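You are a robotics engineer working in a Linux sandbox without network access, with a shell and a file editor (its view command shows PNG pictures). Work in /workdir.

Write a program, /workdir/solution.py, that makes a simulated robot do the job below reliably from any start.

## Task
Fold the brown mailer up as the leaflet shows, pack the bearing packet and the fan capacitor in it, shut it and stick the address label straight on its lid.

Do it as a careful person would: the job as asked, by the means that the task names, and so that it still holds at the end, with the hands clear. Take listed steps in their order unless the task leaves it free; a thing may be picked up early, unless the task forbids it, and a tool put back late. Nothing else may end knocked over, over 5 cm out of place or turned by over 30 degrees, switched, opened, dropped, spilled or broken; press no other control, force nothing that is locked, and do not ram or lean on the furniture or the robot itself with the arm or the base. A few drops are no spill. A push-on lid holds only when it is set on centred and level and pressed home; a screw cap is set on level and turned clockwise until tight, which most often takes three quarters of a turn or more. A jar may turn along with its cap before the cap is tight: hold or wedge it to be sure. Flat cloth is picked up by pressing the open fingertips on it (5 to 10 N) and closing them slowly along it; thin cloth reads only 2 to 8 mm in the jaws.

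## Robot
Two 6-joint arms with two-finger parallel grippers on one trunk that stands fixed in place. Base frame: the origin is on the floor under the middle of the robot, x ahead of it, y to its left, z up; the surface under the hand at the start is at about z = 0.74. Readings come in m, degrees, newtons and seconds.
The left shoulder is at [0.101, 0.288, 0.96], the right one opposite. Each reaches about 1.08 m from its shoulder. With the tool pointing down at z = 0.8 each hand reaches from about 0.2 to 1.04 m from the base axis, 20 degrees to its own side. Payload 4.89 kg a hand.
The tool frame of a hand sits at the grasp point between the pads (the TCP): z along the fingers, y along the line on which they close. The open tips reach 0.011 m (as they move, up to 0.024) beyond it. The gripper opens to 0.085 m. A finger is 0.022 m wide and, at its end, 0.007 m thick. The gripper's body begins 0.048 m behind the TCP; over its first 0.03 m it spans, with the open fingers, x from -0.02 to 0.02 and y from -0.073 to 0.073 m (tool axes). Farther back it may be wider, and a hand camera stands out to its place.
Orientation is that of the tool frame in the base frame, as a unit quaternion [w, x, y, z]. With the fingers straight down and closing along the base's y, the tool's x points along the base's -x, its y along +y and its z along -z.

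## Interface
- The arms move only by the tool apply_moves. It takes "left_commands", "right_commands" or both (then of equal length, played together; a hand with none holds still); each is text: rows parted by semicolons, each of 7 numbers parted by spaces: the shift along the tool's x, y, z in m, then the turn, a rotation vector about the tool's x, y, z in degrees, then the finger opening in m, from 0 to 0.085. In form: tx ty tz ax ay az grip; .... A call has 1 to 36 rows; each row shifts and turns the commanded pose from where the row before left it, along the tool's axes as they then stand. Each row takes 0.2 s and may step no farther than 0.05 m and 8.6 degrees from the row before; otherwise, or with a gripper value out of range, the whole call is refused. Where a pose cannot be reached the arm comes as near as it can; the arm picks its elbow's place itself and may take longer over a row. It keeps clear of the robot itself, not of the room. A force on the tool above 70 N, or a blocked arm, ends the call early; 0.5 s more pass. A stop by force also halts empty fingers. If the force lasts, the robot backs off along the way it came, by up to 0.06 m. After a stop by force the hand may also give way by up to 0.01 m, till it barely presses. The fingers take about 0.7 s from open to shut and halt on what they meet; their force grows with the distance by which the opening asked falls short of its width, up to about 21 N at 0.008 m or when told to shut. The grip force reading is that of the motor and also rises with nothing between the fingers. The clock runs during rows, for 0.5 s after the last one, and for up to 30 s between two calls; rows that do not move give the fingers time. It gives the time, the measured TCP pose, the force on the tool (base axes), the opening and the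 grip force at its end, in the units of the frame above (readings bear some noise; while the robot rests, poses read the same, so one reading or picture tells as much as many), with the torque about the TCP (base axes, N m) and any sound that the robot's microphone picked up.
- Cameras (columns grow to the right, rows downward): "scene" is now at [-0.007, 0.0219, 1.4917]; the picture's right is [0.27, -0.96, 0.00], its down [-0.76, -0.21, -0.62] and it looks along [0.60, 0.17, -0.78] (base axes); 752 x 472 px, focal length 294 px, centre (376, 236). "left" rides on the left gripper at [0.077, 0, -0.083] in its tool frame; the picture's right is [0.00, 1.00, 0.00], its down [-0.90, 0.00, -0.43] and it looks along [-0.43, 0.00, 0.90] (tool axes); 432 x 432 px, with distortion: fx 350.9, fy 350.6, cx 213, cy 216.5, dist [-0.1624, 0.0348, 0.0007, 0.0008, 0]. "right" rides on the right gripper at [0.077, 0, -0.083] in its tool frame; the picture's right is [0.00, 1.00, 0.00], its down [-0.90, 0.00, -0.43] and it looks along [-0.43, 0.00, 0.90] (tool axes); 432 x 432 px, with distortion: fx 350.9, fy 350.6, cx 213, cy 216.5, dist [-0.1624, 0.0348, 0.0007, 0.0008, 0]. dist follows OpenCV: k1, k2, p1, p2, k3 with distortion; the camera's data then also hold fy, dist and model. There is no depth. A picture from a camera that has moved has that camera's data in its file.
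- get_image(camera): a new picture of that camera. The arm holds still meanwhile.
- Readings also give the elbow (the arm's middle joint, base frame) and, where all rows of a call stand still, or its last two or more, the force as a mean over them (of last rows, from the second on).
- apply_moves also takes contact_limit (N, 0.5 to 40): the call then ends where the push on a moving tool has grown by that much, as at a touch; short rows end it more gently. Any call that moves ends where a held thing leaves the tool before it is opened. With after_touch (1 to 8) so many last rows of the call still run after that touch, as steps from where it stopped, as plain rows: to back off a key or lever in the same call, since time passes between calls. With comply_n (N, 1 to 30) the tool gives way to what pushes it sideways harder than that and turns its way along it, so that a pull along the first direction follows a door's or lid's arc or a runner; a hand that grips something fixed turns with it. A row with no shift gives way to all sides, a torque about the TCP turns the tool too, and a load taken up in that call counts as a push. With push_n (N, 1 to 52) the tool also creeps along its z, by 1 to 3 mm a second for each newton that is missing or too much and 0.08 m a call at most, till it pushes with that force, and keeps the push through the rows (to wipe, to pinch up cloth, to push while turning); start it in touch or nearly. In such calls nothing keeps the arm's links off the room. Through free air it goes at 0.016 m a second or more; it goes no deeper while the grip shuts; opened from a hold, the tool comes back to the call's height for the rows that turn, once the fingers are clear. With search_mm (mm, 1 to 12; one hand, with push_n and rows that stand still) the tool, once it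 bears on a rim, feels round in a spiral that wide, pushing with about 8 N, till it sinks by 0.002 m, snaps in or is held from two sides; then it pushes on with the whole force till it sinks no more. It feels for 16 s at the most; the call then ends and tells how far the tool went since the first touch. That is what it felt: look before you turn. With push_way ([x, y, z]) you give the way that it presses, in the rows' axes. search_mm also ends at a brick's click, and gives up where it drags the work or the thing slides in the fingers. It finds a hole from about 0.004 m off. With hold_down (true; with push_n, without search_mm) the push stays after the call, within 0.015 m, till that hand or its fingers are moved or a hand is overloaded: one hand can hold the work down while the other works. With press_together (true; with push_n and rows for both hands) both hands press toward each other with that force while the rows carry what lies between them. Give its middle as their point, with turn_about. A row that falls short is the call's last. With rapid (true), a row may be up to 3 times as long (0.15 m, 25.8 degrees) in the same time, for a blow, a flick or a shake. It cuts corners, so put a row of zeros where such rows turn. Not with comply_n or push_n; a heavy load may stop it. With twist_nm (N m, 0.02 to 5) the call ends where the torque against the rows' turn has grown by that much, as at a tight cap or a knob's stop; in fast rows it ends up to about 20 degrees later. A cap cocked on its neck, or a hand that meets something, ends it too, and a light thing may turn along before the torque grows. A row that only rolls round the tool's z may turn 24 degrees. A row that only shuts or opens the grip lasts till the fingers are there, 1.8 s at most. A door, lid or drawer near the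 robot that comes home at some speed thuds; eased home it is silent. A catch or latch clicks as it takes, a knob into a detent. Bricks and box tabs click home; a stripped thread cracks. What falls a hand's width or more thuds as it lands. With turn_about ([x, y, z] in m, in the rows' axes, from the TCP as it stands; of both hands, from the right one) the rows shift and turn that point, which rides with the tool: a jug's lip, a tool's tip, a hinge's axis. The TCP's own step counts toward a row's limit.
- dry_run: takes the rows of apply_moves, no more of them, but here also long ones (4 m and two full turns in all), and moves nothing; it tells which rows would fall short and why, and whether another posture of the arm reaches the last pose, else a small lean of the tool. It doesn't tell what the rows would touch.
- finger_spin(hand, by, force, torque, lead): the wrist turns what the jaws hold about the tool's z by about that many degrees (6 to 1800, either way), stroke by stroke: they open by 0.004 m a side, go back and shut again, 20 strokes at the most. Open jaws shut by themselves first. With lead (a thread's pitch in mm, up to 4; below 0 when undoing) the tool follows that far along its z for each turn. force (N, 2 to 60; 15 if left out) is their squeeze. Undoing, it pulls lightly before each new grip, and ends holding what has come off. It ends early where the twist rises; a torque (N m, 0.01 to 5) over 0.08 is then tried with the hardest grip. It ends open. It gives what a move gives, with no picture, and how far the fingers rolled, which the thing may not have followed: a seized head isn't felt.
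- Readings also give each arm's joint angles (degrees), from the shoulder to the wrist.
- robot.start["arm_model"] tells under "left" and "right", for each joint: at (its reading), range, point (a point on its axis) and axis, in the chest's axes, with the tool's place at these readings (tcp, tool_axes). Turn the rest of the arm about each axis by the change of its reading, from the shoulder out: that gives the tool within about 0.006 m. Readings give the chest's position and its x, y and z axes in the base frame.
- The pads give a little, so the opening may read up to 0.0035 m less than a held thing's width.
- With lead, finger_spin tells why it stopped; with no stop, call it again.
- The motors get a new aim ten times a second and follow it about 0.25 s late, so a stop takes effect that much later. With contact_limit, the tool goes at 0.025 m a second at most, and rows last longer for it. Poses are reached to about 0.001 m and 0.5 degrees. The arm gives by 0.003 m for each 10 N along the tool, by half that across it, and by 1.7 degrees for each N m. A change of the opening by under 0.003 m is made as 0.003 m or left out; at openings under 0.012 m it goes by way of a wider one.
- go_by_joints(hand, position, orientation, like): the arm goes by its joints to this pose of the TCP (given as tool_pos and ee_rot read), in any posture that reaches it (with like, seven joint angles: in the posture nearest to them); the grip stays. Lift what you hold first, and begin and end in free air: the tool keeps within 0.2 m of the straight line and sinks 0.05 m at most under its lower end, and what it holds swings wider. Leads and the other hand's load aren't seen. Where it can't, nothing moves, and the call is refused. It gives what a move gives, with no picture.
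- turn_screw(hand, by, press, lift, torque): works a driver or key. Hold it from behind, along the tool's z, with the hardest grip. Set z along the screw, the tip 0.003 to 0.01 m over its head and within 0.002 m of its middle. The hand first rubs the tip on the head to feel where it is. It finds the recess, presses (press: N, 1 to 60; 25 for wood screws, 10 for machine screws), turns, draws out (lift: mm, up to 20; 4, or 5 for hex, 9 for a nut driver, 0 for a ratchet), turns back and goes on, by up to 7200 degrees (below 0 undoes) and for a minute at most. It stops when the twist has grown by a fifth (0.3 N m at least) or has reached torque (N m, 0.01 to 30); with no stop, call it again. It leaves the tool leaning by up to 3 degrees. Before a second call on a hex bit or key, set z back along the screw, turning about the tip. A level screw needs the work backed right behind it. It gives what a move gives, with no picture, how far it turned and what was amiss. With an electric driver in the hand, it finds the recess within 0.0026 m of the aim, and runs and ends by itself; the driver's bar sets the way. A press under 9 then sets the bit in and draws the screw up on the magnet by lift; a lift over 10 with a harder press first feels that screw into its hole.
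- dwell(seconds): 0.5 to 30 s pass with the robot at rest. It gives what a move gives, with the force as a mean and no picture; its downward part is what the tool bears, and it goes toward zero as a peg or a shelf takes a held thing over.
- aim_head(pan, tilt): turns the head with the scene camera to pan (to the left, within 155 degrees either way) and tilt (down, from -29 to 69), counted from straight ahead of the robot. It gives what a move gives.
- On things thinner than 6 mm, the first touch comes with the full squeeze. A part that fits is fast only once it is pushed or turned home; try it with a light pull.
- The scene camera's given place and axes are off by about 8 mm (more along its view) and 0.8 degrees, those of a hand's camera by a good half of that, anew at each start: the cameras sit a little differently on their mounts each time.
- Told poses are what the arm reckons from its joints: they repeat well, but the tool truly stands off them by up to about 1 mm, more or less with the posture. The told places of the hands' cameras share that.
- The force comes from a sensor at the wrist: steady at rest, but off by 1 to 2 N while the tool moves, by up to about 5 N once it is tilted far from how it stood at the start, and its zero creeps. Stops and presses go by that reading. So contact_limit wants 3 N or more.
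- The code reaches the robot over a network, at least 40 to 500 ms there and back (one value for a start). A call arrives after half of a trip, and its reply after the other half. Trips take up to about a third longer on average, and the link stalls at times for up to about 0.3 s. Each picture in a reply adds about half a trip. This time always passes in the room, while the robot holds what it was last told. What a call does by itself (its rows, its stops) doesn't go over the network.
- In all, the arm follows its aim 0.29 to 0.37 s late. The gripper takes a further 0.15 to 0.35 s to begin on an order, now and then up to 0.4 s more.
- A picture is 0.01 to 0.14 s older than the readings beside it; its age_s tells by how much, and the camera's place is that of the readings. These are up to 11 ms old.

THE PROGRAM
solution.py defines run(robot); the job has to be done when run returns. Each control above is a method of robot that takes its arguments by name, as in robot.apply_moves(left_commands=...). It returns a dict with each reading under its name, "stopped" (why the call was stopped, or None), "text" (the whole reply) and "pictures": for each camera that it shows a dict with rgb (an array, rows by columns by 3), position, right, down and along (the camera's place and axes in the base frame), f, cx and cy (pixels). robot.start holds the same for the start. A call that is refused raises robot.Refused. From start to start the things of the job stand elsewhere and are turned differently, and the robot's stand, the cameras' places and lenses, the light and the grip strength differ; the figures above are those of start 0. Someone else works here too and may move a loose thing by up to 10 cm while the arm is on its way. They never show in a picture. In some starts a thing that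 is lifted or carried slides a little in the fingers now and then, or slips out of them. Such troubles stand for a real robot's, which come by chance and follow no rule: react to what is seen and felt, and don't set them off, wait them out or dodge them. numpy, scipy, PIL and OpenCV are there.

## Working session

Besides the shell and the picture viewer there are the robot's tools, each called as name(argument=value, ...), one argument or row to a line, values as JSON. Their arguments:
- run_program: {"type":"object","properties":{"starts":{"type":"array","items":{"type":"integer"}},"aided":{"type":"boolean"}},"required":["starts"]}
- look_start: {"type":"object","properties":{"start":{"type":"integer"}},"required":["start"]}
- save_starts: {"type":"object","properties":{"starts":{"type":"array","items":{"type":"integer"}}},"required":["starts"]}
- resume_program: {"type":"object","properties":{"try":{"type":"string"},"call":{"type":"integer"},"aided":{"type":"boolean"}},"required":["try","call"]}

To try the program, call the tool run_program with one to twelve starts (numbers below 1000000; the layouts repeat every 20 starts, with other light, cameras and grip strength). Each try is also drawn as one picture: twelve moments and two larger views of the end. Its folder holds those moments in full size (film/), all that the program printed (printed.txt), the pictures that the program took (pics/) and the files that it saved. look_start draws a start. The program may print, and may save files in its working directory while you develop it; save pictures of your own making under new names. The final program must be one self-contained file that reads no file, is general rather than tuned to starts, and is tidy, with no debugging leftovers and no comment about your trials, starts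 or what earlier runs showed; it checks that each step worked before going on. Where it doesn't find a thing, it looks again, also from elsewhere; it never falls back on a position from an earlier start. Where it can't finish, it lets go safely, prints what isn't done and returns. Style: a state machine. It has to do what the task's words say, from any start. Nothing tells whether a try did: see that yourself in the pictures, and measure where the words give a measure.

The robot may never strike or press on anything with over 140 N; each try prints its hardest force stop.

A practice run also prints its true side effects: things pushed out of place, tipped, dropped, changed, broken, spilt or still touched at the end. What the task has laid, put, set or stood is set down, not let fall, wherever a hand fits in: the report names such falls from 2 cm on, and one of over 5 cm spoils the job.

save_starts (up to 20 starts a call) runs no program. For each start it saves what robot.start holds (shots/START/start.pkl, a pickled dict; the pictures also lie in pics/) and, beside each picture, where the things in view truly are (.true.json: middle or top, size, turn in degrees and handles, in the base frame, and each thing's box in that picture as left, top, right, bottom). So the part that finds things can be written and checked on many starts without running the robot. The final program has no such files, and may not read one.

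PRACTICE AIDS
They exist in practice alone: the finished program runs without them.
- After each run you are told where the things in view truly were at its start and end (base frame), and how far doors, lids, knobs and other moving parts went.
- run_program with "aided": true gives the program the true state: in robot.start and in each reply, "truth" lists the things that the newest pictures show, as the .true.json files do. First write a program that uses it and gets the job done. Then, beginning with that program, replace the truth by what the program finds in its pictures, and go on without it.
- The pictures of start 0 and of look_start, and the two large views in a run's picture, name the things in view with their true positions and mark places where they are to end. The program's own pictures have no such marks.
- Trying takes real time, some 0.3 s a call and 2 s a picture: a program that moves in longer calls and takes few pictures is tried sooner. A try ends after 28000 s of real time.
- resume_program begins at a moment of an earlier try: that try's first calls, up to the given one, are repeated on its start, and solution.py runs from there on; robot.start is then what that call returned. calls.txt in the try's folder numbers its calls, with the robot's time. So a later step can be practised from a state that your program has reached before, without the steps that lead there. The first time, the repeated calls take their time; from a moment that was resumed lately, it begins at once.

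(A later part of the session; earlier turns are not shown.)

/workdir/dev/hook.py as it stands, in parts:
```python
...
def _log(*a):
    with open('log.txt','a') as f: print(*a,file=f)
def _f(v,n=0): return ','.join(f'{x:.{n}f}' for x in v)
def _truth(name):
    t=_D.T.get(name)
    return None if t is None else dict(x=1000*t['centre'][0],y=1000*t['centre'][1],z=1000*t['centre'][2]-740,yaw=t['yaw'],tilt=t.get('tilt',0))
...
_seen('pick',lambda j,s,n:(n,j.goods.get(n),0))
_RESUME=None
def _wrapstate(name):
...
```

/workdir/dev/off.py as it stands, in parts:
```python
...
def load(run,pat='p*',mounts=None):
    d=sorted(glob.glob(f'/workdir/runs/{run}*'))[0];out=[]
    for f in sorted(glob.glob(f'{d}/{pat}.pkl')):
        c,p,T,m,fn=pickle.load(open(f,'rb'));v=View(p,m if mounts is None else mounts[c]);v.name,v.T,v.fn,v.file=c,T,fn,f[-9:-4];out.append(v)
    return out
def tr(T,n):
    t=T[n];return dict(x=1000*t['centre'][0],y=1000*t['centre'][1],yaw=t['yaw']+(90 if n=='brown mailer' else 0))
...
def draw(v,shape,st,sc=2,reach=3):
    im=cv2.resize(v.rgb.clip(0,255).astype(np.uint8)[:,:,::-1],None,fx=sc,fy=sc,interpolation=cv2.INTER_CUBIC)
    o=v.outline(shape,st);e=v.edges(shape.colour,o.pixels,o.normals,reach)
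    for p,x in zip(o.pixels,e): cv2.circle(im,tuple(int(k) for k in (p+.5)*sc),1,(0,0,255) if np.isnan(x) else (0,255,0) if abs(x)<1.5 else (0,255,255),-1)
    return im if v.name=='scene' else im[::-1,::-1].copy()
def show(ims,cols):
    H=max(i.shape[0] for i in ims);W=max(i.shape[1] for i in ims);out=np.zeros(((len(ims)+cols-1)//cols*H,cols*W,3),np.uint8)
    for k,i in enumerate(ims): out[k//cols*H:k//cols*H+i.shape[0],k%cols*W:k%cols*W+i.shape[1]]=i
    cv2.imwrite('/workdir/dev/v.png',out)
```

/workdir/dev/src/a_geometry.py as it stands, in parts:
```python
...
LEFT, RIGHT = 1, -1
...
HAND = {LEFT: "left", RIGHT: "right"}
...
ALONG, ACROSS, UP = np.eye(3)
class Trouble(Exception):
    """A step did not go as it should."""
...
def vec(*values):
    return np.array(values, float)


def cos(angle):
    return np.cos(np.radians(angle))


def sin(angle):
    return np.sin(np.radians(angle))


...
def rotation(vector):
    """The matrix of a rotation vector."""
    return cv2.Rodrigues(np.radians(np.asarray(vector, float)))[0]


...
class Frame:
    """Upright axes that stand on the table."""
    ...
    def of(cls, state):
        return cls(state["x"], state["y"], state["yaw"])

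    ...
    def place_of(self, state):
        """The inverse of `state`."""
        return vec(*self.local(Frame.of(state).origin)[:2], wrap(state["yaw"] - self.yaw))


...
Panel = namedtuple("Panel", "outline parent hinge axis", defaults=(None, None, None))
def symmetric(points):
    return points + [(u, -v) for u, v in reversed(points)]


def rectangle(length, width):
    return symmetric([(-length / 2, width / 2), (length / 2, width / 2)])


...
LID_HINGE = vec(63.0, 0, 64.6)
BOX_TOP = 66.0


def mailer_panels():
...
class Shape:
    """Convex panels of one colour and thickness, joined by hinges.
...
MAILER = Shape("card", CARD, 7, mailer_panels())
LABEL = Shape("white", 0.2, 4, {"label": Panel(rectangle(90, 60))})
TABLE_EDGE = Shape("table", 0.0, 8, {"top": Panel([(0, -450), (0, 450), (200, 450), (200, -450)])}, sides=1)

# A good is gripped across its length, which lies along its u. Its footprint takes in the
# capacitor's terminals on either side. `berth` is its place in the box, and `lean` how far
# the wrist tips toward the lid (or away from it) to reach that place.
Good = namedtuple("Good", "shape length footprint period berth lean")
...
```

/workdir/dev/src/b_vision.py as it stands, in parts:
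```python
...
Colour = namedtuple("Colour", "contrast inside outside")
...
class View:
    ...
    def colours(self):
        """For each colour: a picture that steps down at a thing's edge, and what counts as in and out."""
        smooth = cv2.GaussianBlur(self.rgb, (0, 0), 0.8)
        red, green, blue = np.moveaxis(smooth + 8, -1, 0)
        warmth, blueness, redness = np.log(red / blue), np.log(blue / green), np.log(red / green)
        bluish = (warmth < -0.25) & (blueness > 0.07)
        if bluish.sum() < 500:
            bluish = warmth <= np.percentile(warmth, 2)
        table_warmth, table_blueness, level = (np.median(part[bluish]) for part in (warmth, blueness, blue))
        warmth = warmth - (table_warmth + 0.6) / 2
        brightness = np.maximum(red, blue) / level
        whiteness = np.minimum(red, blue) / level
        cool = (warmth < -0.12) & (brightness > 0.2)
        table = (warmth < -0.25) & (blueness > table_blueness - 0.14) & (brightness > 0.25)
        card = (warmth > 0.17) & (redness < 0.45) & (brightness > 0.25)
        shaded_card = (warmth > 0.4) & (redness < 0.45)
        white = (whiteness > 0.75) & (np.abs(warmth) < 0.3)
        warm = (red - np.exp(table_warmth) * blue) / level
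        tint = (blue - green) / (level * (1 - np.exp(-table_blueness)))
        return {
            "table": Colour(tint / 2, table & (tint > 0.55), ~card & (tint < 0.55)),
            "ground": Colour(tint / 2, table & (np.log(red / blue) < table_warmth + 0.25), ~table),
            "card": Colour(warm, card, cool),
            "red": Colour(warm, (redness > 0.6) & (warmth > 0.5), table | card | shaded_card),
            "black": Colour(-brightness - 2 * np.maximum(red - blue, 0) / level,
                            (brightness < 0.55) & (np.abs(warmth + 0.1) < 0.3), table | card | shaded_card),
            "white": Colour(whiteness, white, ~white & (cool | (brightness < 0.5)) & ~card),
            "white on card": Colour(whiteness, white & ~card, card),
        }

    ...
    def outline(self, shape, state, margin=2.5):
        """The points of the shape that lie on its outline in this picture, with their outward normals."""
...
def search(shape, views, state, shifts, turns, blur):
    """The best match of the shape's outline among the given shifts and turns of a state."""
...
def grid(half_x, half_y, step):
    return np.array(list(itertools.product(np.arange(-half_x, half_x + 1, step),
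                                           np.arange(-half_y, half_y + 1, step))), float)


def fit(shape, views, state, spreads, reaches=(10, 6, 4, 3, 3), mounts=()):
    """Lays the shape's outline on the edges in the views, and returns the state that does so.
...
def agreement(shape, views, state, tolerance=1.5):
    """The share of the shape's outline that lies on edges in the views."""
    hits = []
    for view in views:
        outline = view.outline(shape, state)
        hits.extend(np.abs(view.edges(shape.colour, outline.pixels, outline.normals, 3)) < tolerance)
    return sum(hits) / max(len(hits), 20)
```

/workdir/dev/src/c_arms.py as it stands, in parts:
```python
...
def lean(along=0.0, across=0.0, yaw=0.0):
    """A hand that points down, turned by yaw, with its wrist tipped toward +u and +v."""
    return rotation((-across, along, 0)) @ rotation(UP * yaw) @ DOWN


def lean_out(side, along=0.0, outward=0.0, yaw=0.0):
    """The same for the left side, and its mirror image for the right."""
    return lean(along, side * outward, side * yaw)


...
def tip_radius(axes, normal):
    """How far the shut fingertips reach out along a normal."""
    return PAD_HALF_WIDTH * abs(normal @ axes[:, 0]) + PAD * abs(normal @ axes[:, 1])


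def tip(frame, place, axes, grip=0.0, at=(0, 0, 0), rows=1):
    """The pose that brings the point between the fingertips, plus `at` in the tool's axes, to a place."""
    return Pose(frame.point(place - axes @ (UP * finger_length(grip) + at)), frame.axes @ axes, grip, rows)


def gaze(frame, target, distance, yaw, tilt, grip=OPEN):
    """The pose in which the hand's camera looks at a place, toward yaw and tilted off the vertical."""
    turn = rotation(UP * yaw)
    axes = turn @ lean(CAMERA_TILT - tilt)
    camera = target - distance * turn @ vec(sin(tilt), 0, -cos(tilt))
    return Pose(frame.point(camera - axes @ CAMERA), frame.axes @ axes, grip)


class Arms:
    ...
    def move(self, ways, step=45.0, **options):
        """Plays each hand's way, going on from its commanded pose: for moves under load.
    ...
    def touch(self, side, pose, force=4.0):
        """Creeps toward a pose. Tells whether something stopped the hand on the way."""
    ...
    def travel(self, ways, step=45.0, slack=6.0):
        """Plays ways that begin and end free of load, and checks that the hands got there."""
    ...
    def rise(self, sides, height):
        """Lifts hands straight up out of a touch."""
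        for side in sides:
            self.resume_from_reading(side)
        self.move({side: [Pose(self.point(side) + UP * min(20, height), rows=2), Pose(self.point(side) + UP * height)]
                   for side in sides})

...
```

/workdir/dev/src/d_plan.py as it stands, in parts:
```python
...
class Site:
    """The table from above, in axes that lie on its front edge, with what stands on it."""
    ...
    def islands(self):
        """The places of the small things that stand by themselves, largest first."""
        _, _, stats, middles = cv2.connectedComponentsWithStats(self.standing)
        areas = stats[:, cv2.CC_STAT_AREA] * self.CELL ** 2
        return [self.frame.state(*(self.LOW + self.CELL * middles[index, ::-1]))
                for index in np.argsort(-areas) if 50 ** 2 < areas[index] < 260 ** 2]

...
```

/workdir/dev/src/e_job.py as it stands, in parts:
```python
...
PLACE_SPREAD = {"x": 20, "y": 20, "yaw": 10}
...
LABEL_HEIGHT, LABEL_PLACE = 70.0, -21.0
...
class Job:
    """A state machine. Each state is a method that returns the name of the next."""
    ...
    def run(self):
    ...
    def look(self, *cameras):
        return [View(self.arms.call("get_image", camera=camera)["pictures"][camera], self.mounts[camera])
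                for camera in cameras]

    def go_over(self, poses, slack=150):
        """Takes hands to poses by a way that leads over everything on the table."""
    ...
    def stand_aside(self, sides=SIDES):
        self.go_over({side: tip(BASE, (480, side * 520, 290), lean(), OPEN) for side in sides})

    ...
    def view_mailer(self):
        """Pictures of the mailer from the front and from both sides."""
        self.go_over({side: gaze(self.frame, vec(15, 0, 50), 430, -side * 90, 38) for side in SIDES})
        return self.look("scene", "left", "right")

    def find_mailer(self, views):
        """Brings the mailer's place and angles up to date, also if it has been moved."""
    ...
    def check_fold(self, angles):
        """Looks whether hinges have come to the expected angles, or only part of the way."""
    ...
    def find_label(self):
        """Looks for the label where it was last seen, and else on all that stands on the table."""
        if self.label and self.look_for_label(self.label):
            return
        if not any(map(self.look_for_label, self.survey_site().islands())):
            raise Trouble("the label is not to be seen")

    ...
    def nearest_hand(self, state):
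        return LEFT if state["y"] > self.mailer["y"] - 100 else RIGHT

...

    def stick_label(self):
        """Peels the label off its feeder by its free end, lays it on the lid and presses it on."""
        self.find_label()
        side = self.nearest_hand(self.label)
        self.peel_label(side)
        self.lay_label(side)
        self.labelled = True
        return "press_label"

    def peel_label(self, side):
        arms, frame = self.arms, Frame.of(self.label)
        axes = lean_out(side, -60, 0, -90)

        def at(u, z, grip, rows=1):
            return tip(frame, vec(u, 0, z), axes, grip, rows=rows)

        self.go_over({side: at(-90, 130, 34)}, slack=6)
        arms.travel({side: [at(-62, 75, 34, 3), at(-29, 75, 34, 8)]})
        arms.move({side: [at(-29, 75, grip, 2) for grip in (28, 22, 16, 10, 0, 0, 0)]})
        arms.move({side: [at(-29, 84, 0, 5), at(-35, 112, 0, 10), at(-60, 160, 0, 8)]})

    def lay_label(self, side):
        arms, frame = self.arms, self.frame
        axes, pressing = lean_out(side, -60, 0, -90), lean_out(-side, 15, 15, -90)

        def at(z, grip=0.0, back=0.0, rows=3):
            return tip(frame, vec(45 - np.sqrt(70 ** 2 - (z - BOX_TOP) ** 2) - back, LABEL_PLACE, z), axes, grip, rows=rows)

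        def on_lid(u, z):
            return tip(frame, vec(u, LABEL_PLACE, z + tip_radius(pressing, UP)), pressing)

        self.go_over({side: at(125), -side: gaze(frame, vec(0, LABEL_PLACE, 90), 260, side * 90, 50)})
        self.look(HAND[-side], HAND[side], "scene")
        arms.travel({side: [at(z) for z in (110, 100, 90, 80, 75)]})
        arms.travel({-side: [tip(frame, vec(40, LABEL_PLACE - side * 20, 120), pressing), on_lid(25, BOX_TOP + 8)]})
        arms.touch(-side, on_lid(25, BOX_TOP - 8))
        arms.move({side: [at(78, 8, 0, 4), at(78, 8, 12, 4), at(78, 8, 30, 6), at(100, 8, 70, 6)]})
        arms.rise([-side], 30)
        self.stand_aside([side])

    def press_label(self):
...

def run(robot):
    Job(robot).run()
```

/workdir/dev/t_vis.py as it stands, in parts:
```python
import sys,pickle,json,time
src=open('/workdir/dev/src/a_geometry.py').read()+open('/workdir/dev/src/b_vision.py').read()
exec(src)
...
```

```bash
cd /workdir; python3 - <<'E'
p='dev/src/a_geometry.py';s=open(p).read()
s=s.replace('''LABEL = Shape("white", 0.2, 4, {"label": Panel(rectangle(90, 60))})
''','''LABEL = Shape("white", 0.2, 4, {"label": Panel(rectangle(90, 60))})
STUCK_LABEL = Shape("white on card", 0.2, 4, LABEL.panels)
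HELD_LABEL = Shape("white on card", 0.2, 4, {
    "pinch": Panel(rectangle(1, 1)),
    "label": Panel(symmetric([(0, 30), (LABEL_FREE, 30)]), "pinch", np.zeros(3), UP)}, sides=3)
''')
s=s.replace('''BOX_TOP = 66.0
''','''BOX_TOP = 66.0
LABEL_FREE, LABEL_DROOP = 71.0, 37.0
''')
open(p,'w').write(s)
p='dev/src/b_vision.py';s=open(p).read()
s=s.replace('Colour(whiteness, white & ~card, card)','Colour(whiteness, white & ~card, card | table)')
open(p,'w').write(s)
p='dev/src/e_job.py';s=open(p).read()
a=s.index('    def stick_label(self');b=s.index('def run(robot)')
s=s[:a]+'''    def stick_label(self):
        """Peels the label off its feeder by its free end and lays it on the lid."""
        self.find_label()
        side = self.nearest_hand(self.label)
        self.peel_label(side)
        self.lay_label(side, *self.look_at_held_label(side))
        self.labelled = True
        return "press_label"

    @staticmethod
    def pinching(side, turn=0.0):
        """The axes of a hand that holds the label by its end, one finger above the other."""
        axes = lean_out(side, -60, 0, -90)
        return rotation(vec(sin(30), 0, cos(30)) * turn) @ axes

    def peel_label(self, side):
        arms, frame = self.arms, Frame.of(self.label)

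        def at(u, z, grip, rows=1):
            return tip(frame, vec(u, 0, z), self.pinching(side), grip, rows=rows)

        self.go_over({side: at(-90, 130, 34)}, slack=6)
        self.look(HAND[side], "scene")
        arms.travel({side: [at(-62, 75, 34, 3)]})
        self.look(HAND[side], "scene")
        arms.travel({side: [at(-29, 75, 34, 8)]})
        arms.move({side: [at(-29, 75, grip, 2) for grip in (28, 22, 16, 10, 0, 0, 0)]})
        arms.move({side: [at(-29, 84, 0, 5), at(-35, 112, 0, 10), at(-60, 160, 0, 8)]})

    def look_at_held_label(self, side):
        """Holds the label over the lid. Tells by how much it is turned in the fingers, and where its end hangs."""
        for yaw, tilt in ((90, 12), (120, 30), (90, 45)):
            frame, pinch = self.frame, vec(-15, LABEL_PLACE, 130)
            self.go_over({side: tip(frame, pinch, self.pinching(side)),
                          -side: gaze(frame, vec(15, LABEL_PLACE, 110), 280, side * yaw, tilt)})
            views = self.look(HAND[-side])
            hanging = {**frame.state(*pinch[:2]), "z": pinch[2], "pitch": LABEL_DROOP}
            state = search(HELD_LABEL, views, hanging, grid(20, 20, 4), (0,), 4)
            state = fit(HELD_LABEL, views, state, {"x": 10, "y": 10, "pitch": 5, "label": 10}, (20, 12, 8, 5, 4, 3))
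            if agreement(HELD_LABEL, views, state, 2.5) > 0.45:
                self.find_mailer(views + self.look("scene"))
                u, v, _ = frame.place_of(state) - pinch * (1, 1, 0)
                return state["label"], rotation(-UP * state["label"]) @ vec(u / cos(LABEL_DROOP), v, 0)
        raise Trouble("the label is not in the fingers")

    def lay_label(self, side, turn, shift):
        """Sets the label's far end on the lid, pins it with the other hand and draws the fingers off it."""
        arms, frame = self.arms, self.frame
        pressing, free = lean_out(-side, 15, 15, -90), LABEL_FREE - 1 + shift[0]

        def at(z, grip=0.0, back=0.0, rows=3):
            u = 45 - np.sqrt(free ** 2 - min(z - BOX_TOP, 0.75 * free) ** 2) - back
            return tip(frame, vec(u, LABEL_PLACE - shift[1], z), self.pinching(side, -turn), grip, rows=rows)

        def on_lid(z):
            return tip(frame, vec(25, LABEL_PLACE, z + tip_radius(pressing, UP)), pressing)

        arms.travel({side: [at(z) for z in (130, 120, 110, 100, 90, 80, 75)]})
        arms.travel({-side: [tip(frame, vec(50, LABEL_PLACE - side * 30, 170), pressing), on_lid(BOX_TOP + 8)]})
        arms.touch(-side, on_lid(BOX_TOP - 8))
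        arms.move({side: [at(78, 8, 0, 4), at(78, 8, 12, 4), at(78, 8, 30, 6), at(100, 8, 70, 6)]})
        arms.rise([-side], 30)
        self.stand_aside([side])

    def find_stuck_label(self):
        """The label's place on the lid."""
        views = self.view_mailer()
        self.find_mailer(views)
        state = {**self.frame.state(0, LABEL_PLACE), "z": BOX_TOP - 1}
        state = search(STUCK_LABEL, views[1:], state, grid(40, 40, 4), np.arange(-30, 31, 5), 4)
        state = fit(STUCK_LABEL, views[1:], state, PLACE_SPREAD)
        if agreement(STUCK_LABEL, views[1:], state, 2.5) < 0.5:
            self.labelled = False
            raise Trouble("the label is not on the lid")
        return state

    def press_label(self):
        """Dabs the label on all over, and checks how it lies."""
        arms, frame = self.arms, Frame.of(self.find_stuck_label())

        def over(u, z, grip, rows=1):
            return tip(frame, vec(u, 0, BOX_TOP + z), lean(), grip, rows=rows)

        self.stand_aside([RIGHT])
        self.go_over({LEFT: over(36, 25, 10)})
        for grip, u in itertools.product((10, 42), (36, 18, 0, -18, -36)):
            arms.travel({LEFT: [over(u, 6, grip, 4)]})
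            arms.touch(LEFT, over(u, -9, grip))
            arms.rise([LEFT], 10)
        skew = self.frame.place_of(self.find_stuck_label())[2]
        if abs(skew) > 5:
            print(f"The label is stuck on, but {abs(skew):.0f} degrees off straight.")
        return "done" if self.check_fold({"lid": 90}) == "press_label" else "inspect"


'''+s[b:]
open(p,'w').write(s)
p='dev/hook.py';s=open(p).read()
s=s.replace("_RESUME=None","""_h0=Job.look_at_held_label
def _h(self,s):
    r=_h0(self,s);_log('   SEEN held label',r);return r
Job.look_at_held_label=_h
_k0=Job.find_stuck_label
def _k(self):
    r=_k0(self);t=_truth('address label');m=_truth('brown mailer')
    _log('   SEEN stuck label',_f(self.frame.place_of(r),1),'true '+_f(Frame(m['x'],m['y'],m['yaw']+90).place_of({**t,'yaw':t['yaw']+90}),1) if t else '');return r
Job.find_stuck_label=_k
_RESUME=None""")
open(p,'w').write(s)
E
dev/mk runs/045_start4/state_0307_stick_label.pk
```

```text
(no output)
```

resume_program(
  try="045_start4",
  call=307,
  aided=true,
)

```text
start 4: the program ran to its end; ended at 893 s after 67 calls; force stops 0; side effects: none; picture: runs/046_start4/film.png
truly, at the start (base frame, m): brown mailer middle [0.741, 0.093, 0.741], turned -165.0 degrees; bearing packet middle [0.665, 0.408, 0.749], turned -1.0 degrees; brown mailer inside top [0.742, 0.089, 0.743], turned -165.0 degrees; fan capacitor middle [0.781, 0.328, 0.749], turned 121.0 degrees; address label middle [0.806, -0.261, 0.81], turned -127.0 degrees; brown mailer right lid wing middle [0.683, -0.115, 0.741], turned to 0.0 degrees (shut 90.0, open 0.0); brown mailer right back ear middle [0.647, -0.028, 0.741], turned to 0.0 degrees (shut 90.0, open 0.0); brown mailer right inner wall middle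 [0.548, 0.041, 0.741], turned to -0.0 degrees (shut 90.0, open 0.0); brown mailer right wall top middle [0.581, 0.05, 0.741], turned to 0.0 degrees (shut 90.0, open 0.0); brown mailer lid middle [0.789, -0.085, 0.741], turned to -0.0 degrees (shut 90.0, open 0.0); brown mailer right outer wall middle [0.615, 0.059, 0.741], turned to -0.0 degrees (shut 90.0, open 0.0); brown mailer tuck flap middle [0.812, -0.17, 0.741], turned to -0.0 degrees (shut 90.0, open 0.0); brown mailer back wall middle [0.765, 0.003, 0.741], turned to -0.0 degrees (shut 90.0, open 0.0); label feeder middle [0.85, -0.294, 0.792], turned -127.0 degrees; brown mailer right front ear middle [0.598, 0.149, 0.741], turned to -0.0 degrees (shut 90.0, open 0.0); brown mailer left lid wing middle [0.896, -0.057, 0.741], turned to 0.0 degrees (shut 90.0, open 0.0)
truly, at the end (base frame, m): address label middle [0.639, 0.064, 0.804], turned -89.0 degrees; brown mailer left wall top middle [0.638, 0.182, 0.805], turned to 82.3 degrees (shut 90.0, open 0.0)
truly, parts that move: brown mailer right lid wing turns from 90 (shut) to 0 (open) degrees: 0 at the start, 0 to 89 on the way, 89 at the end; brown mailer right back ear turns from 90 (shut) to 0 (open) degrees: 0 at the start, 0 to 0 on the way, 0 at the end; brown mailer right inner wall turns from 90 (shut) to 0 (open) degrees: -0 at the start, -0 to 94.8 on the way, 94.7 at the end; brown mailer right wall top turns from 90 (shut) to 0 (open) degrees: 0 at the start, 0 to 84.6 on the way, 84.6 at the end; brown mailer lid turns from 90 (shut) to 0 (open) degrees: -0 at the start, -0 to 91.2 on the way, 91.2 at the end; brown mailer right outer wall turns from 90 (shut) to 0 (open) degrees: -0 at the start, -0 to 89.6 on the way, 89.6 at the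 end; brown mailer tuck flap turns from 90 (shut) to 0 (open) degrees: -0 at the start, -0 to 88.7 on the way, 88.4 at the end; brown mailer back wall turns from 90 (shut) to 0 (open) degrees: -0 at the start, -0 to 91.2 on the way, 91 at the end
```

```bash
cd /workdir; dev/l 'SEEN|TROUBLE|END|lay_label|held|pic' | head -42 | cut -c1-170; ls runs/046*/p0*.png
```

```text
== 046_start4
   SEEN find_label address label 806.2,-260.3,-36.4 err 0.2,0.7,0.6
#319 [768] look_at_held_label:1525 l:13.7,-15.8,275.0 F=-1,1,1 w=85.0 r:-14.8,-20.5,131.4 F=-0,-0,2 | label@648,65,113,-89,38
   SEEN agree=0.61 depth=83.7 y=87 yaw=1.1 err -3.5,0.1,0.1 eLF=82/90 eLB=84/90 eRF=86/90 eRB=85/90
   SEEN held label (np.float64(-0.671535814992318), array([2.458429 , 0.9519262, 0.       ]))
#322 [775] lay_label:1549 r:-25.8,-22.6,74.5 F=0,-0,2 | label@641,64,74,-89,1
#323 [777] lay_label:1550 l:23.7,-20.7,78.5 F=0,-0,-0
#324 [781] lay_label:1551 l:24.4,-21.7,67.6 F=0,0,2 STOP stopped in row 15 (left hand): the force on the tool changed by as muc | label@641,64,74,-89,4
#325 [786] lay_label:1552 r:-87.8,-22.6,99.6 F=0,-0,1 w=8.0 | label@639,64,64,-89,2
#326 [788] lay_label:1553 l:24.4,-21.3,97.7 F=-0,1,-1
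   SEEN agree=0.80 depth=85.3 y=86 yaw=1.4 err -1.9,-0.8,0.4 eLF=82/90 eLB=84/90 eRF=86/90 eRB=85/90
   SEEN stuck label -0.1,-23.6,1.4 true -1.4,-23.0,0.0
   SEEN agree=0.81 depth=85.1 y=86 yaw=1.6 err -2.0,-0.7,0.6 eLF=82/90 eLB=84/90 eRF=86/90 eRB=85/90
   SEEN stuck label -0.1,-23.6,1.2 true -1.4,-23.0,0.0
   SEEN agree=0.81 depth=85.3 y=86 yaw=1.7 err -1.8,-0.8,0.7 eLF=82/90 eLB=84/90 eRF=86/90 eRB=85/90
END done {'survey': 1, 'bring_to_edge': 2, 'inspect': 6, 'fold_back_wall': 1, 'fold_front_wall': 1, 'fold_ears': 2, 'fold_side_wall': 2, 'move_box': 2, 'pack': 4, 'fold_w
runs/046_start4/p0309.png
runs/046_start4/p0311.png
runs/046_start4/p0312.png
runs/046_start4/p0314.png
runs/046_start4/p0315.png
runs/046_start4/p0320.png
runs/046_start4/p0321.png
runs/046_start4/p0329.png
runs/046_start4/p0330.png
runs/046_start4/p0331.png
runs/046_start4/p0365.png
runs/046_start4/p0366.png
runs/046_start4/p0367.png
runs/046_start4/p0369.png
runs/046_start4/p0370.png
runs/046_start4/p0371.png
```

```bash
cd /workdir; cat > /tmp/t3.py <<'E'
exec(open('/workdir/dev/off.py').read())
vs=load('046','p031[1245]')+load('046','p0320')
d=pickle.load(open('/workdir/runs/046_start4/state_0307_stick_label.pk','rb'))[0]
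lab={'x':806.2,'y':-260.3,'yaw':-36.4,'z':70}
ims=[]
for v in vs[:4]:
    print(v.file,v.name,agreement(LABEL,[v],lab,2),agreement(LABEL,[v],lab,4),len(v.outline(LABEL,lab).pixels))
    ims.append(draw(v,LABEL,lab,1)[:492,-492:])
st={**Frame.of(d['mailer']).state(-15,-21),'z':130,'pitch':37}
ims.append(draw(vs[4],HELD_LABEL,st,1))
show(ims,3)
E
python3 /tmp/t3.py
```

```text
p0311 right 0.7162162162162162 0.8243243243243243 74
p0312 scene 0.9054054054054054 0.9324324324324325 74
p0314 right 0.35135135135135137 0.5 74
p0315 scene 0.13513513513513514 0.13513513513513514 74
```

View /workdir/dev/v.png

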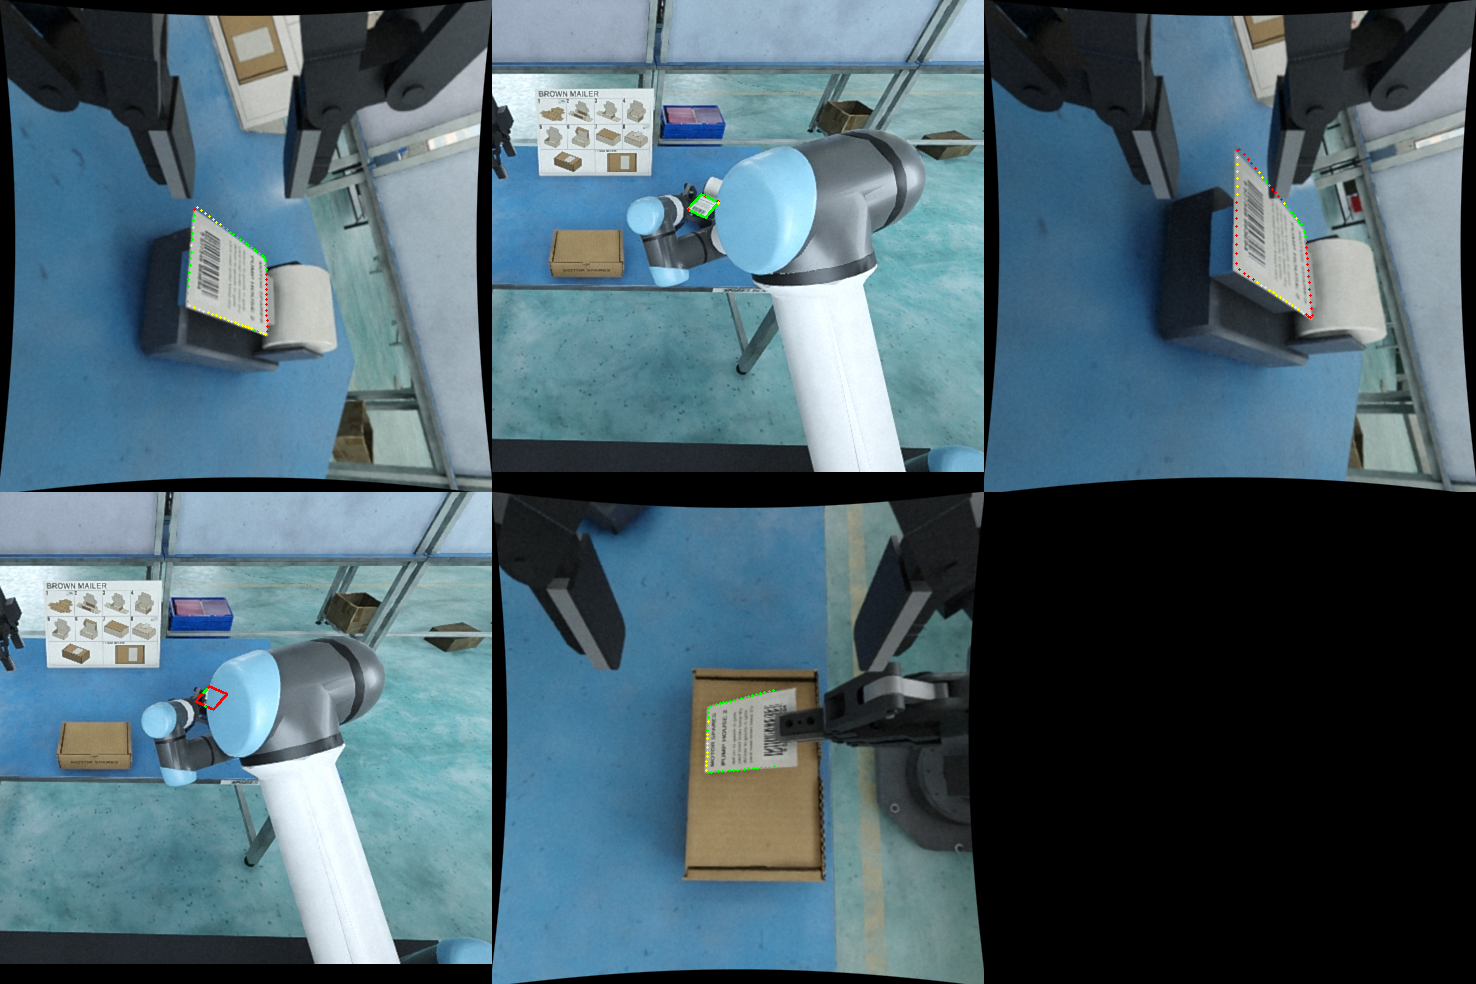

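```bash
cd /workdir; python3 - <<'E'
p='dev/src/e_job.py';s=open(p).read()
s=s.replace('''        self.look(HAND[side], "scene")
        arms.travel({side: [at(-62, 75, 34, 3)]})
        self.look(HAND[side], "scene")
        arms.travel({side: [at(-29, 75, 34, 8)]})
''','''        if agreement(LABEL, self.look(HAND[side]), self.label, 4) < 0.3:
            raise Trouble("the label has been moved")
        arms.travel({side: [at(-62, 75, 34, 3), at(-29, 75, 34, 8)]})
''')
open(p,'w').write(s)
E
dev/mk
```

```text
(no output)
```

run_program(
  starts=[0,2,3],
  aided=true,
)

```text
start 0: the program ran to its end; ended at 152 s after 103 calls; force stops 0; side effects: none; picture: runs/047_start0/film.png
truly, at the start (base frame, m): brown mailer middle [0.49, 0.082, 0.741], turned -89.0 degrees; bearing packet middle [0.679, 0.474, 0.749], turned 154.0 degrees; brown mailer inside top [0.494, 0.082, 0.743], turned -89.0 degrees; fan capacitor middle [0.579, 0.408, 0.749], turned 7.0 degrees; address label middle [0.745, -0.123, 0.81], turned -117.0 degrees; brown mailer right lid wing middle [0.677, -0.027, 0.741], turned to 0.0 degrees (shut 90.0, open 0.0); brown mailer right back ear middle [0.583, -0.04, 0.741], turned to 0.0 degrees (shut 90.0, open 0.0); brown mailer left inner wall middle [0.489, 0.281, 0.741], turned to 0.0 degrees (shut 90.0, open 0.0); label feeder middle [0.794, -0.147, 0.792], turned -117.0 degrees; brown mailer right wall top middle [0.492, -0.083, 0.741], turned to 0.0 degrees (shut 90.0, open 0.0); brown mailer right outer wall middle [0.492, -0.048, 0.741], turned to 0.0 degrees (shut 90.0, open 0.0); brown mailer lid middle [0.675, 0.083, 0.741], turned to -0.0 degrees (shut 90.0, open 0.0); brown mailer right inner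 wall middle [0.492, -0.118, 0.741], turned to 0.0 degrees (shut 90.0, open 0.0); brown mailer left wall top middle [0.489, 0.246, 0.741], turned to 0.0 degrees (shut 90.0, open 0.0); brown mailer back wall middle [0.584, 0.083, 0.741], turned to -0.0 degrees (shut 90.0, open 0.0); brown mailer tuck flap middle [0.763, 0.084, 0.741], turned to -0.0 degrees (shut 90.0, open 0.0)
truly, at the end (base frame, m): brown mailer middle [0.49, 0.082, 0.741], turned -89.0 degrees; bearing packet middle [0.679, 0.474, 0.749], turned 154.0 degrees; brown mailer inside top [0.494, 0.082, 0.743], turned -89.0 degrees; fan capacitor middle [0.579, 0.408, 0.749], turned 7.0 degrees; address label middle [0.745, -0.123, 0.81], turned -117.0 degrees; brown mailer left inner wall middle [0.489, 0.281, 0.741], turned to 0.0 degrees (shut 90.0, open 0.0); brown mailer left wall top middle [0.489, 0.246, 0.741], turned to 0.0 degrees (shut 90.0, open 0.0); brown mailer left outer wall middle [0.489, 0.212, 0.741], turned to 0.0 degrees (shut 90.0, open 0.0); brown mailer left front ear middle [0.398, 0.203, 0.741], turned to -0.0 degrees (shut 90.0, open 0.0); brown mailer left back ear middle [0.581, 0.205, 0.741], turned to 0.0 degrees (shut 90.0, open 0.0)
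truly, parts that move: brown mailer right lid wing turns from 90 (shut) to 0 (open) degrees: 0 at the start, 0 to 0 on the way, 0 at the end; brown mailer right back ear turns from 90 (shut) to 0 (open) degrees: 0 at the start, 0 to 0 on the way, 0 at the end; brown mailer left inner wall turns from 90 (shut) to 0 (open) degrees: 0 at the start, 0 to 0 on the way, 0 at the end; brown mailer right wall top turns from 90 (shut) to 0 (open) degrees: 0 at the start, 0 to 0 on the way, 0 at the end; brown mailer right outer wall turns from 90 (shut) to 0 (open) degrees: 0 at the start, 0 to 0 on the way, 0 at the end; brown mailer lid turns from 90 (shut) to 0 (open) degrees: -0 at the start, -0 to -0 on the way, -0 at the end; brown mailer right inner wall turns from 90 (shut) to 0 (open) degrees: 0 at the start, 0 to 0 on the way, 0 at the end; brown mailer left wall top turns from 90 (shut) to 0 (open) degrees: 0 at the start, 0 to 0 on the way, 0 at the end
survey: the label is not to be seen
survey: the left hand did not reach its place
survey: the left hand did not reach its place
survey: the left hand did not reach its place
survey: the left hand did not reach its place
Gave up at 'survey'. Not done: folding, packing the bearing packet, packing the fan capacitor, shutting, labelling.

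start 2: the program ran to its end; ended at 337 s after 158 calls; force stops 0; side effects: none; picture: runs/047_start2/film.png
truly, at the start (base frame, m): brown mailer middle [0.589, 0.108, 0.741], turned 167.0 degrees; bearing packet middle [0.444, 0.358, 0.749], turned 59.0 degrees; brown mailer inside top [0.588, 0.104, 0.743], turned 167.0 degrees; fan capacitor middle [0.431, 0.257, 0.749], turned -53.0 degrees; address label middle [0.721, -0.198, 0.81], turned -126.0 degrees; brown mailer tuck flap middle [0.529, -0.158, 0.741], turned to -0.0 degrees (shut 90.0, open 0.0); brown mailer left lid wing middle [0.656, -0.098, 0.741], turned to 0.0 degrees (shut 90.0, open 0.0); brown mailer lid middle [0.548, -0.072, 0.741], turned to -0.0 degrees (shut 90.0, open 0.0); label feeder middle [0.765, -0.23, 0.792], turned -126.0 degrees; brown mailer left back ear middle [0.688, -0.009, 0.741], turned to 0.0 degrees (shut 90.0, open 0.0); brown mailer back wall middle [0.568, 0.017, 0.741], turned to -0.0 degrees (shut 90.0, open 0.0); brown mailer right lid wing middle [0.44, -0.049, 0.741], turned to 0.0 degrees (shut 90.0, open 0.0); brown mailer right front ear middle [0.49, 0.224, 0.741], turned to -0.0 degrees (shut 90.0, open 0.0); brown mailer front wall middle [0.609, 0.198, 0.741], turned to 0.0 degrees (shut 90.0, open 0.0); brown mailer right back ear middle [0.449, 0.045, 0.741], turned to 0.0 degrees (shut 90.0, open 0.0); brown mailer left outer wall middle [0.716, 0.079, 0.741], turned to 0.0 degrees (shut 90.0, open 0.0)
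truly, at the end (base frame, m): brown mailer middle [0.373, 0.008, 0.742], turned -90.0 degrees; bearing packet middle [0.444, 0.358, 0.749], turned 59.0 degrees; brown mailer inside top [0.377, 0.008, 0.743], turned -90.0 degrees; fan capacitor middle [0.585, 0.401, 0.749], turned -90.0 degrees; address label middle [0.721, -0.198, 0.81], turned -126.0 degrees; brown mailer left lid wing middle [0.435, 0.118, 0.865], turned to 7.7 degrees (shut 90.0, open 0.0); brown mailer left inner wall middle [0.374, 0.207, 0.742], turned to 0.0 degrees (shut 90.0, open 0.0)
truly, parts that move: brown mailer tuck flap turns from 90 (shut) to 0 (open) degrees: -0 at the start, -0 to -0 on the way, 0 at the end; brown mailer left lid wing turns from 90 (shut) to 0 (open) degrees: 0 at the start, 0 to 18.4 on the way, 7.7 at the end; brown mailer lid turns from 90 (shut) to 0 (open) degrees: -0 at the start, -0 to 6.5 on the way, 1.5 at the end; brown mailer left back ear turns from 90 (shut) to 0 (open) degrees: 0 at the start, -31.6 to 0.2 on the way, -14.6 at the end; brown mailer back wall turns from 90 (shut) to 0 (open) degrees: -0 at the start, -0.5 to 149 on the way, 88.1 at the end; brown mailer right lid wing turns from 90 (shut) to 0 (open) degrees: 0 at the start, 0 to 0.1 on the way, 0.1 at the end; brown mailer right front ear turns from 90 (shut) to 0 (open) degrees: -0 at the start, -0 to 0.2 on the way, 0.1 at the end; brown mailer front wall turns from 90 (shut) to 0 (open) degrees: 0 at the start, -0.7 to 0.1 on the way, -0.7 at the end
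fold_front_wall: the right hand did not reach its place
fold_front_wall: the right hand did not reach its place
fold_front_wall: the right hand did not reach its place
fold_front_wall: the right hand did not reach its place
fold_front_wall: the right hand did not reach its place
Gave up at 'fold_front_wall'. Not done: folding, packing the bearing packet, packing the fan capacitor, shutting, labelling.

start 3: the program ran to its end; ended at 987 s after 433 calls; force stops 0; side effects: none; picture: runs/047_start3/film.png
truly, at the start (base frame, m): brown mailer middle [0.717, 0.12, 0.741], turned -171.0 degrees; bearing packet middle [0.726, 0.363, 0.749], turned 16.0 degrees; brown mailer inside top [0.718, 0.116, 0.743], turned -171.0 degrees; fan capacitor middle [0.606, 0.441, 0.749], turned -56.0 degrees; address label middle [0.562, -0.246, 0.81], turned -69.0 degrees; label feeder middle [0.613, -0.227, 0.792], turned -69.0 degrees; brown mailer right lid wing middle [0.638, -0.081, 0.741], turned to 0.0 degrees (shut 90.0, open 0.0); brown mailer right back ear middle [0.611, 0.009, 0.741], turned to 0.0 degrees (shut 90.0, open 0.0); brown mailer lid middle [0.747, -0.062, 0.741], turned to -0.0 degrees (shut 90.0, open 0.0); brown mailer tuck flap middle [0.761, -0.149, 0.741], turned to -0.0 degrees (shut 90.0, open 0.0); brown mailer right front ear middle [0.582, 0.19, 0.741], turned to -0.0 degrees (shut 90.0, open 0.0); brown mailer back wall middle [0.732, 0.028, 0.741], turned to -0.0 degrees (shut 90.0, open 0.0); brown mailer front wall middle [0.702, 0.211, 0.741], turned to 0.0 degrees (shut 90.0, open 0.0); brown mailer right outer wall middle [0.589, 0.098, 0.741], turned to 0.0 degrees (shut 90.0, open 0.0); brown mailer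 right wall top middle [0.555, 0.093, 0.741], turned to 0.0 degrees (shut 90.0, open 0.0); brown mailer right inner wall middle [0.521, 0.087, 0.741], turned to 0.0 degrees (shut 90.0, open 0.0)
truly, at the end (base frame, m): address label middle [0.562, -0.246, 0.81], turned -69.0 degrees; brown mailer left wall top middle [0.551, 0.181, 0.805], turned to 81.7 degrees (shut 90.0, open 0.0); label feeder middle [0.613, -0.227, 0.792], turned -69.0 degrees; brown mailer left outer wall middle [0.551, 0.185, 0.773], turned to 89.6 degrees (shut 90.0, open 0.0); brown mailer left inner wall middle [0.551, 0.177, 0.774], turned to 97.6 degrees (shut 90.0, open 0.0); brown mailer left lid wing middle [0.551, 0.173, 0.779], turned to 89.0 degrees (shut 90.0, open 0.0)
truly, parts that move: brown mailer right lid wing turns from 90 (shut) to 0 (open) degrees: 0 at the start, 0 to 95.3 on the way, 89 at the end; brown mailer right back ear turns from 90 (shut) to 0 (open) degrees: 0 at the start, -35.7 to 142.7 on the way, 89.6 at the end; brown mailer lid turns from 90 (shut) to 0 (open) degrees: -0 at the start, -0.3 to 91 on the way, 91 at the end; brown mailer tuck flap turns from 90 (shut) to 0 (open) degrees: -0 at the start, -0 to 106.1 on the way, 88.6 at the end; brown mailer right front ear turns from 90 (shut) to 0 (open) degrees: -0 at the start, -39.7 to 143.4 on the way, 89.5 at the end; brown mailer back wall turns from 90 (shut) to 0 (open) degrees: -0 at the start, -0.5 to 150.1 on the way, 91.2 at the end; brown mailer front wall turns from 90 (shut) to 0 (open) degrees: 0 at the start, -1.9 to 149.6 on the way, 89.2 at the end; brown mailer right outer wall turns from 90 (shut) to 0 (open) degrees: 0 at the start, -0.2 to 90.4 on the way, 89.6 at the end
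stick_label: the right hand did not reach its place
stick_label: the right hand did not reach its place
stick_label: the right hand did not reach its place
stick_label: the right hand did not reach its place
stick_label: the right hand did not reach its place
Gave up at 'stick_label'. Not done: labelling.
```

```bash
cd /workdir; for r in 047 048 049; do dev/l 'TROUBLE|END|stuck|held l' $r | head -12 | cut -c1-260; done
```

```text
== 047_start0
TROUBLE survey the label is not to be seen
TROUBLE survey the left hand did not reach its place
TROUBLE survey the left hand did not reach its place
TROUBLE survey the left hand did not reach its place
TROUBLE survey the left hand did not reach its place
END survey {'survey': 6} troubles {'survey': 5} calls 103 pics 51
== 047_start2
TROUBLE fold_front_wall the right hand did not reach its place
TROUBLE fold_front_wall the right hand did not reach its place
TROUBLE fold_front_wall the right hand did not reach its place
TROUBLE fold_front_wall the right hand did not reach its placels: cannot access '/workdir/runs/048*': No such file or directory
ls: cannot access '/workdir/runs/049*': No such file or directory
```

```bash
cd /workdir; cat dev/l; head -12 dev/m.py; grep -v ' pic ' runs/047_start0/log.txt | head -22 | cut -c1-200; echo; grep -v ' pic ' runs/047_start2/log.txt | grep -B6 -m1 TROUBLE | cut -c1-330; echo;  grep -v ' pic ' runs/047_start3/log.txt | grep -B6 -m1 TROUBLE | cut -c1-330
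```

```text
#!/bin/bash
# l [grep] [run-glob]: logs of the last run (all its starts)
R=${2:-$(ls /workdir/runs | tail -1 | cut -d_ -f1)}
for d in $(ls -d /workdir/runs/${R}*); do echo "== $(basename $d)"; grep -E "${1:-.}" $d/log.txt | grep -v " pic "; done
import sys,cv2,numpy as np,glob
# montage: m.py run scale cols names...
run=sorted(glob.glob(f'/workdir/runs/{sys.argv[1]}_*'))[0] if sys.argv[1]!='last' else sorted(glob.glob('/workdir/runs/*'))[-1]
sc=float(sys.argv[2]);cols=int(sys.argv[3]);ims=[]
for n in sys.argv[4:]:
    flip=not n.endswith('!'); n=n.rstrip('!')
    for f in sorted(glob.glob(f'{run}/{n}.png')):
        im=cv2.imread(f)
        if im.shape[1]==432 and flip: im=im[::-1,::-1]
        im=cv2.resize(im,None,fx=sc,fy=sc,interpolation=cv2.INTER_CUBIC if sc>1 else cv2.INTER_AREA)
        cv2.putText(im,f.split('/')[-1][:-4],(4,16),0,0.55,(0,255,255),1); ims.append(im)
H=max(i.shape[0] for i in ims);W=max(i.shape[1] for i in ims)
STATE survey call 0
#1 [3] stand_aside:858 l:479.8,520.2,290.5 F=0,-0,0 w=85.0 r:479.8,-519.9,288.8 F=-0,1,0 w=85.0 | mailer@490,82,1,-89,0 packet@679,474,9,154,0 capacitor@579,408,9,7,0 feeder@794,-147,52,-117,0 label@7
#3 [7] survey:962 l:527.7,256.5,263.0 F=0,1,-1 w=85.0 r:528.2,-94.7,263.6 F=-1,0,-1 w=85.0
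#6 [11] survey:962 l:498.4,211.2,212.0 F=1,-0,1 w=85.0 r:498.8,-49.0,211.6 F=-0,1,-1 w=85.0
#9 [15] survey:962 l:492.5,203.0,340.4 F=0,-0,-0 w=85.0 r:491.6,-41.6,340.6 F=0,0,-0 w=85.0
#12 [19] stand_aside:858 l:-4.7,437.8,291.6 F=0,-0,0 w=85.0 r:-13.7,-601.8,288.3 F=-1,-0,0 w=85.0
   SEEN agree=0.80 depth=87.3 y=83 yaw=0.5 err -0.4,0.5,-0.5 
#16 [24] look_for_label:929 r:314.6,-246.1,274.0 F=-0,0,0 w=85.0
TROUBLE survey the label is not to be seen
#18 [26] loosen:823 l:-4.8,438.0,291.5 F=0,-0,0 w=85.0 r:314.7,-245.7,274.2 F=0,0,0 w=85.0
#19 [28] loosen:824 l:-5.0,437.9,321.2 F=0,-0,0 w=85.0 r:315.2,-245.6,304.6 F=-0,1,-1 w=85.0
#20 [31] stand_aside:858 l:-5.7,437.6,290.6 F=0,0,1 w=85.0 r:-15.9,-601.4,289.3 F=0,0,-0 w=85.0
STATE survey call 20
#21 [32] stand_aside:858 l:-5.2,437.8,289.2 F=-0,-0,1 w=85.0 r:-14.3,-603.0,289.6 F=-0,1,0 w=85.0
#22 [34] survey:956
#24 [38] survey:962 l:31.9,178.7,265.3 F=1,1,-1 w=85.0 r:31.7,-170.5,263.6 F=-1,0,-1 w=85.0
#27 [41] survey:962 l:4.2,134.7,211.8 F=0,-1,1 w=85.0 r:1.3,-125.7,211.5 F=-1,0,0 w=85.0
#30 [45] survey:962 l:-3.1,126.2,340.5 F=-0,-0,1 w=85.0 r:-5.1,-118.5,340.9 F=-0,-0,0 w=85.0
#33 [50] stand_aside:858 l:-6.2,437.5,290.1 F=-0,-1,1 w=85.0 r:-12.4,-602.2,289.7 F=-0,1,-0 w=85.0
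   SEEN agree=0.76 depth=87.2 y=83 yaw=0.4 err -0.4,0.6,-0.6 
#37 [54] look_for_label:929 l:387.1,636.9,276.4 F=-0,-0,0 w=85.0 SHORT left hand out of reach, approached as far as the arm can: row 11 (row 11: joint 3 at its end (1 is at the shoulder); short by 0.0
TROUBLE survey the left hand did not reach its place

#106 [222] fold_back_wall:1126 r:-4.4,-149.3,147.7 F=-1,-1,-1
#107 [228] view_mailer:868 l:15.0,169.5,314.3 F=0,0,-1 w=85.0 r:14.9,-169.4,313.8 F=-0,-1,-1 w=85.0
   SEEN agree=0.57 depth=19.6 y=8 yaw=-0.5 err -0.1,-0.4,-0.5 eLB=0/-15 wL=0/8 eRB=0/-15
STATE fold_front_wall call 110
#111 [234] fold_front_wall:1140 l:-21.0,89.8,170.6 F=-0,1,-1 r:-146.2,-80.7,170.2 F=-1,0,-0
#112 [236] fold_front_wall:1141 r:-145.7,-39.9,-19.9 F=-1,0,-0 SHORT right hand out of reach, approached as far as the arm can: row 5 (row 5: the arm would meet the robot's body; short by 0.008 m and 0.0 degrees)
TROUBLE fold_front_wall the right hand did not reach its place

#377 [868] view_mailer:868 l:14.9,169.1,313.8 F=-0,-0,-1 w=85.0 r:15.0,-168.7,313.7 F=0,-1,-0 w=84.7
   SEEN agree=0.85 depth=97.9 y=84 yaw=0.2 err -1.5,-1.5,0.2 Li=95/98 eLF=81/90 eLB=84/90 wL=85/89 Rt=87/83 Ri=99/96 eRF=87/90 eRB=87/90
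STATE stick_label call 380
#381 [873] look_for_label:929 r:-53.7,-329.5,274.6 F=1,-1,0 w=84.7
   SEEN find_label address label 560.6,-245.7,20.4 err -1.4,0.3,-0.6
#383 [878] peel_label:1513 r:-70.2,-354.7,177.5 F=-0,-1,1 w=33.9 SHORT right hand out of reach, approached as far as the arm can: row 18 (row 18: the arm would meet the robot's body; short by 0.006 m and 6.0 degrees)
TROUBLE stick_label the right hand did not reach its place
```

```bash
cd /workdir; sed -i "s#runs/{sys.argv\[1\]}_\*#runs/{sys.argv[1]}*#" dev/m.py; cat > /tmp/t4.py <<'E'
exec(open('/workdir/dev/off.py').read())
vs=load('047_start0','p001[3457]')
d=pickle.load(open('/workdir/runs/047_start0/state_0020_survey.pk','rb'))[0]
v=vs[-1];t=tr(v.T,'address label');lab={**t,'yaw':t['yaw']+90,'z':70}
print(lab,agreement(LABEL,[v],lab,2))
ims=[draw(v,LABEL,lab,1)]
for k in (1,2): ims.append(np.repeat(v.colours['white'][k][::-1,::-1,None],3,2).astype(np.uint8)*255)
site=Site(Frame.of(d['table']),vs[:3],d['mailer'],d['goods'])
print(site.islands())
ims.append(np.repeat(site.standing[::-1,::-1,None],3,2)*255)
ims.append(vs[0].rgb[:,130:620,::-1].astype(np.uint8))
show(ims,3)
E
python3 /tmp/t4.py
```

```text
{'x': 745.0, 'y': -123.0, 'yaw': -27.0, 'z': 70} 0.4594594594594595
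[{'x': np.float64(869.9791208002878), 'y': np.float64(-160.6153819613056), 'yaw': np.float64(-0.06665961298969592)}]
```

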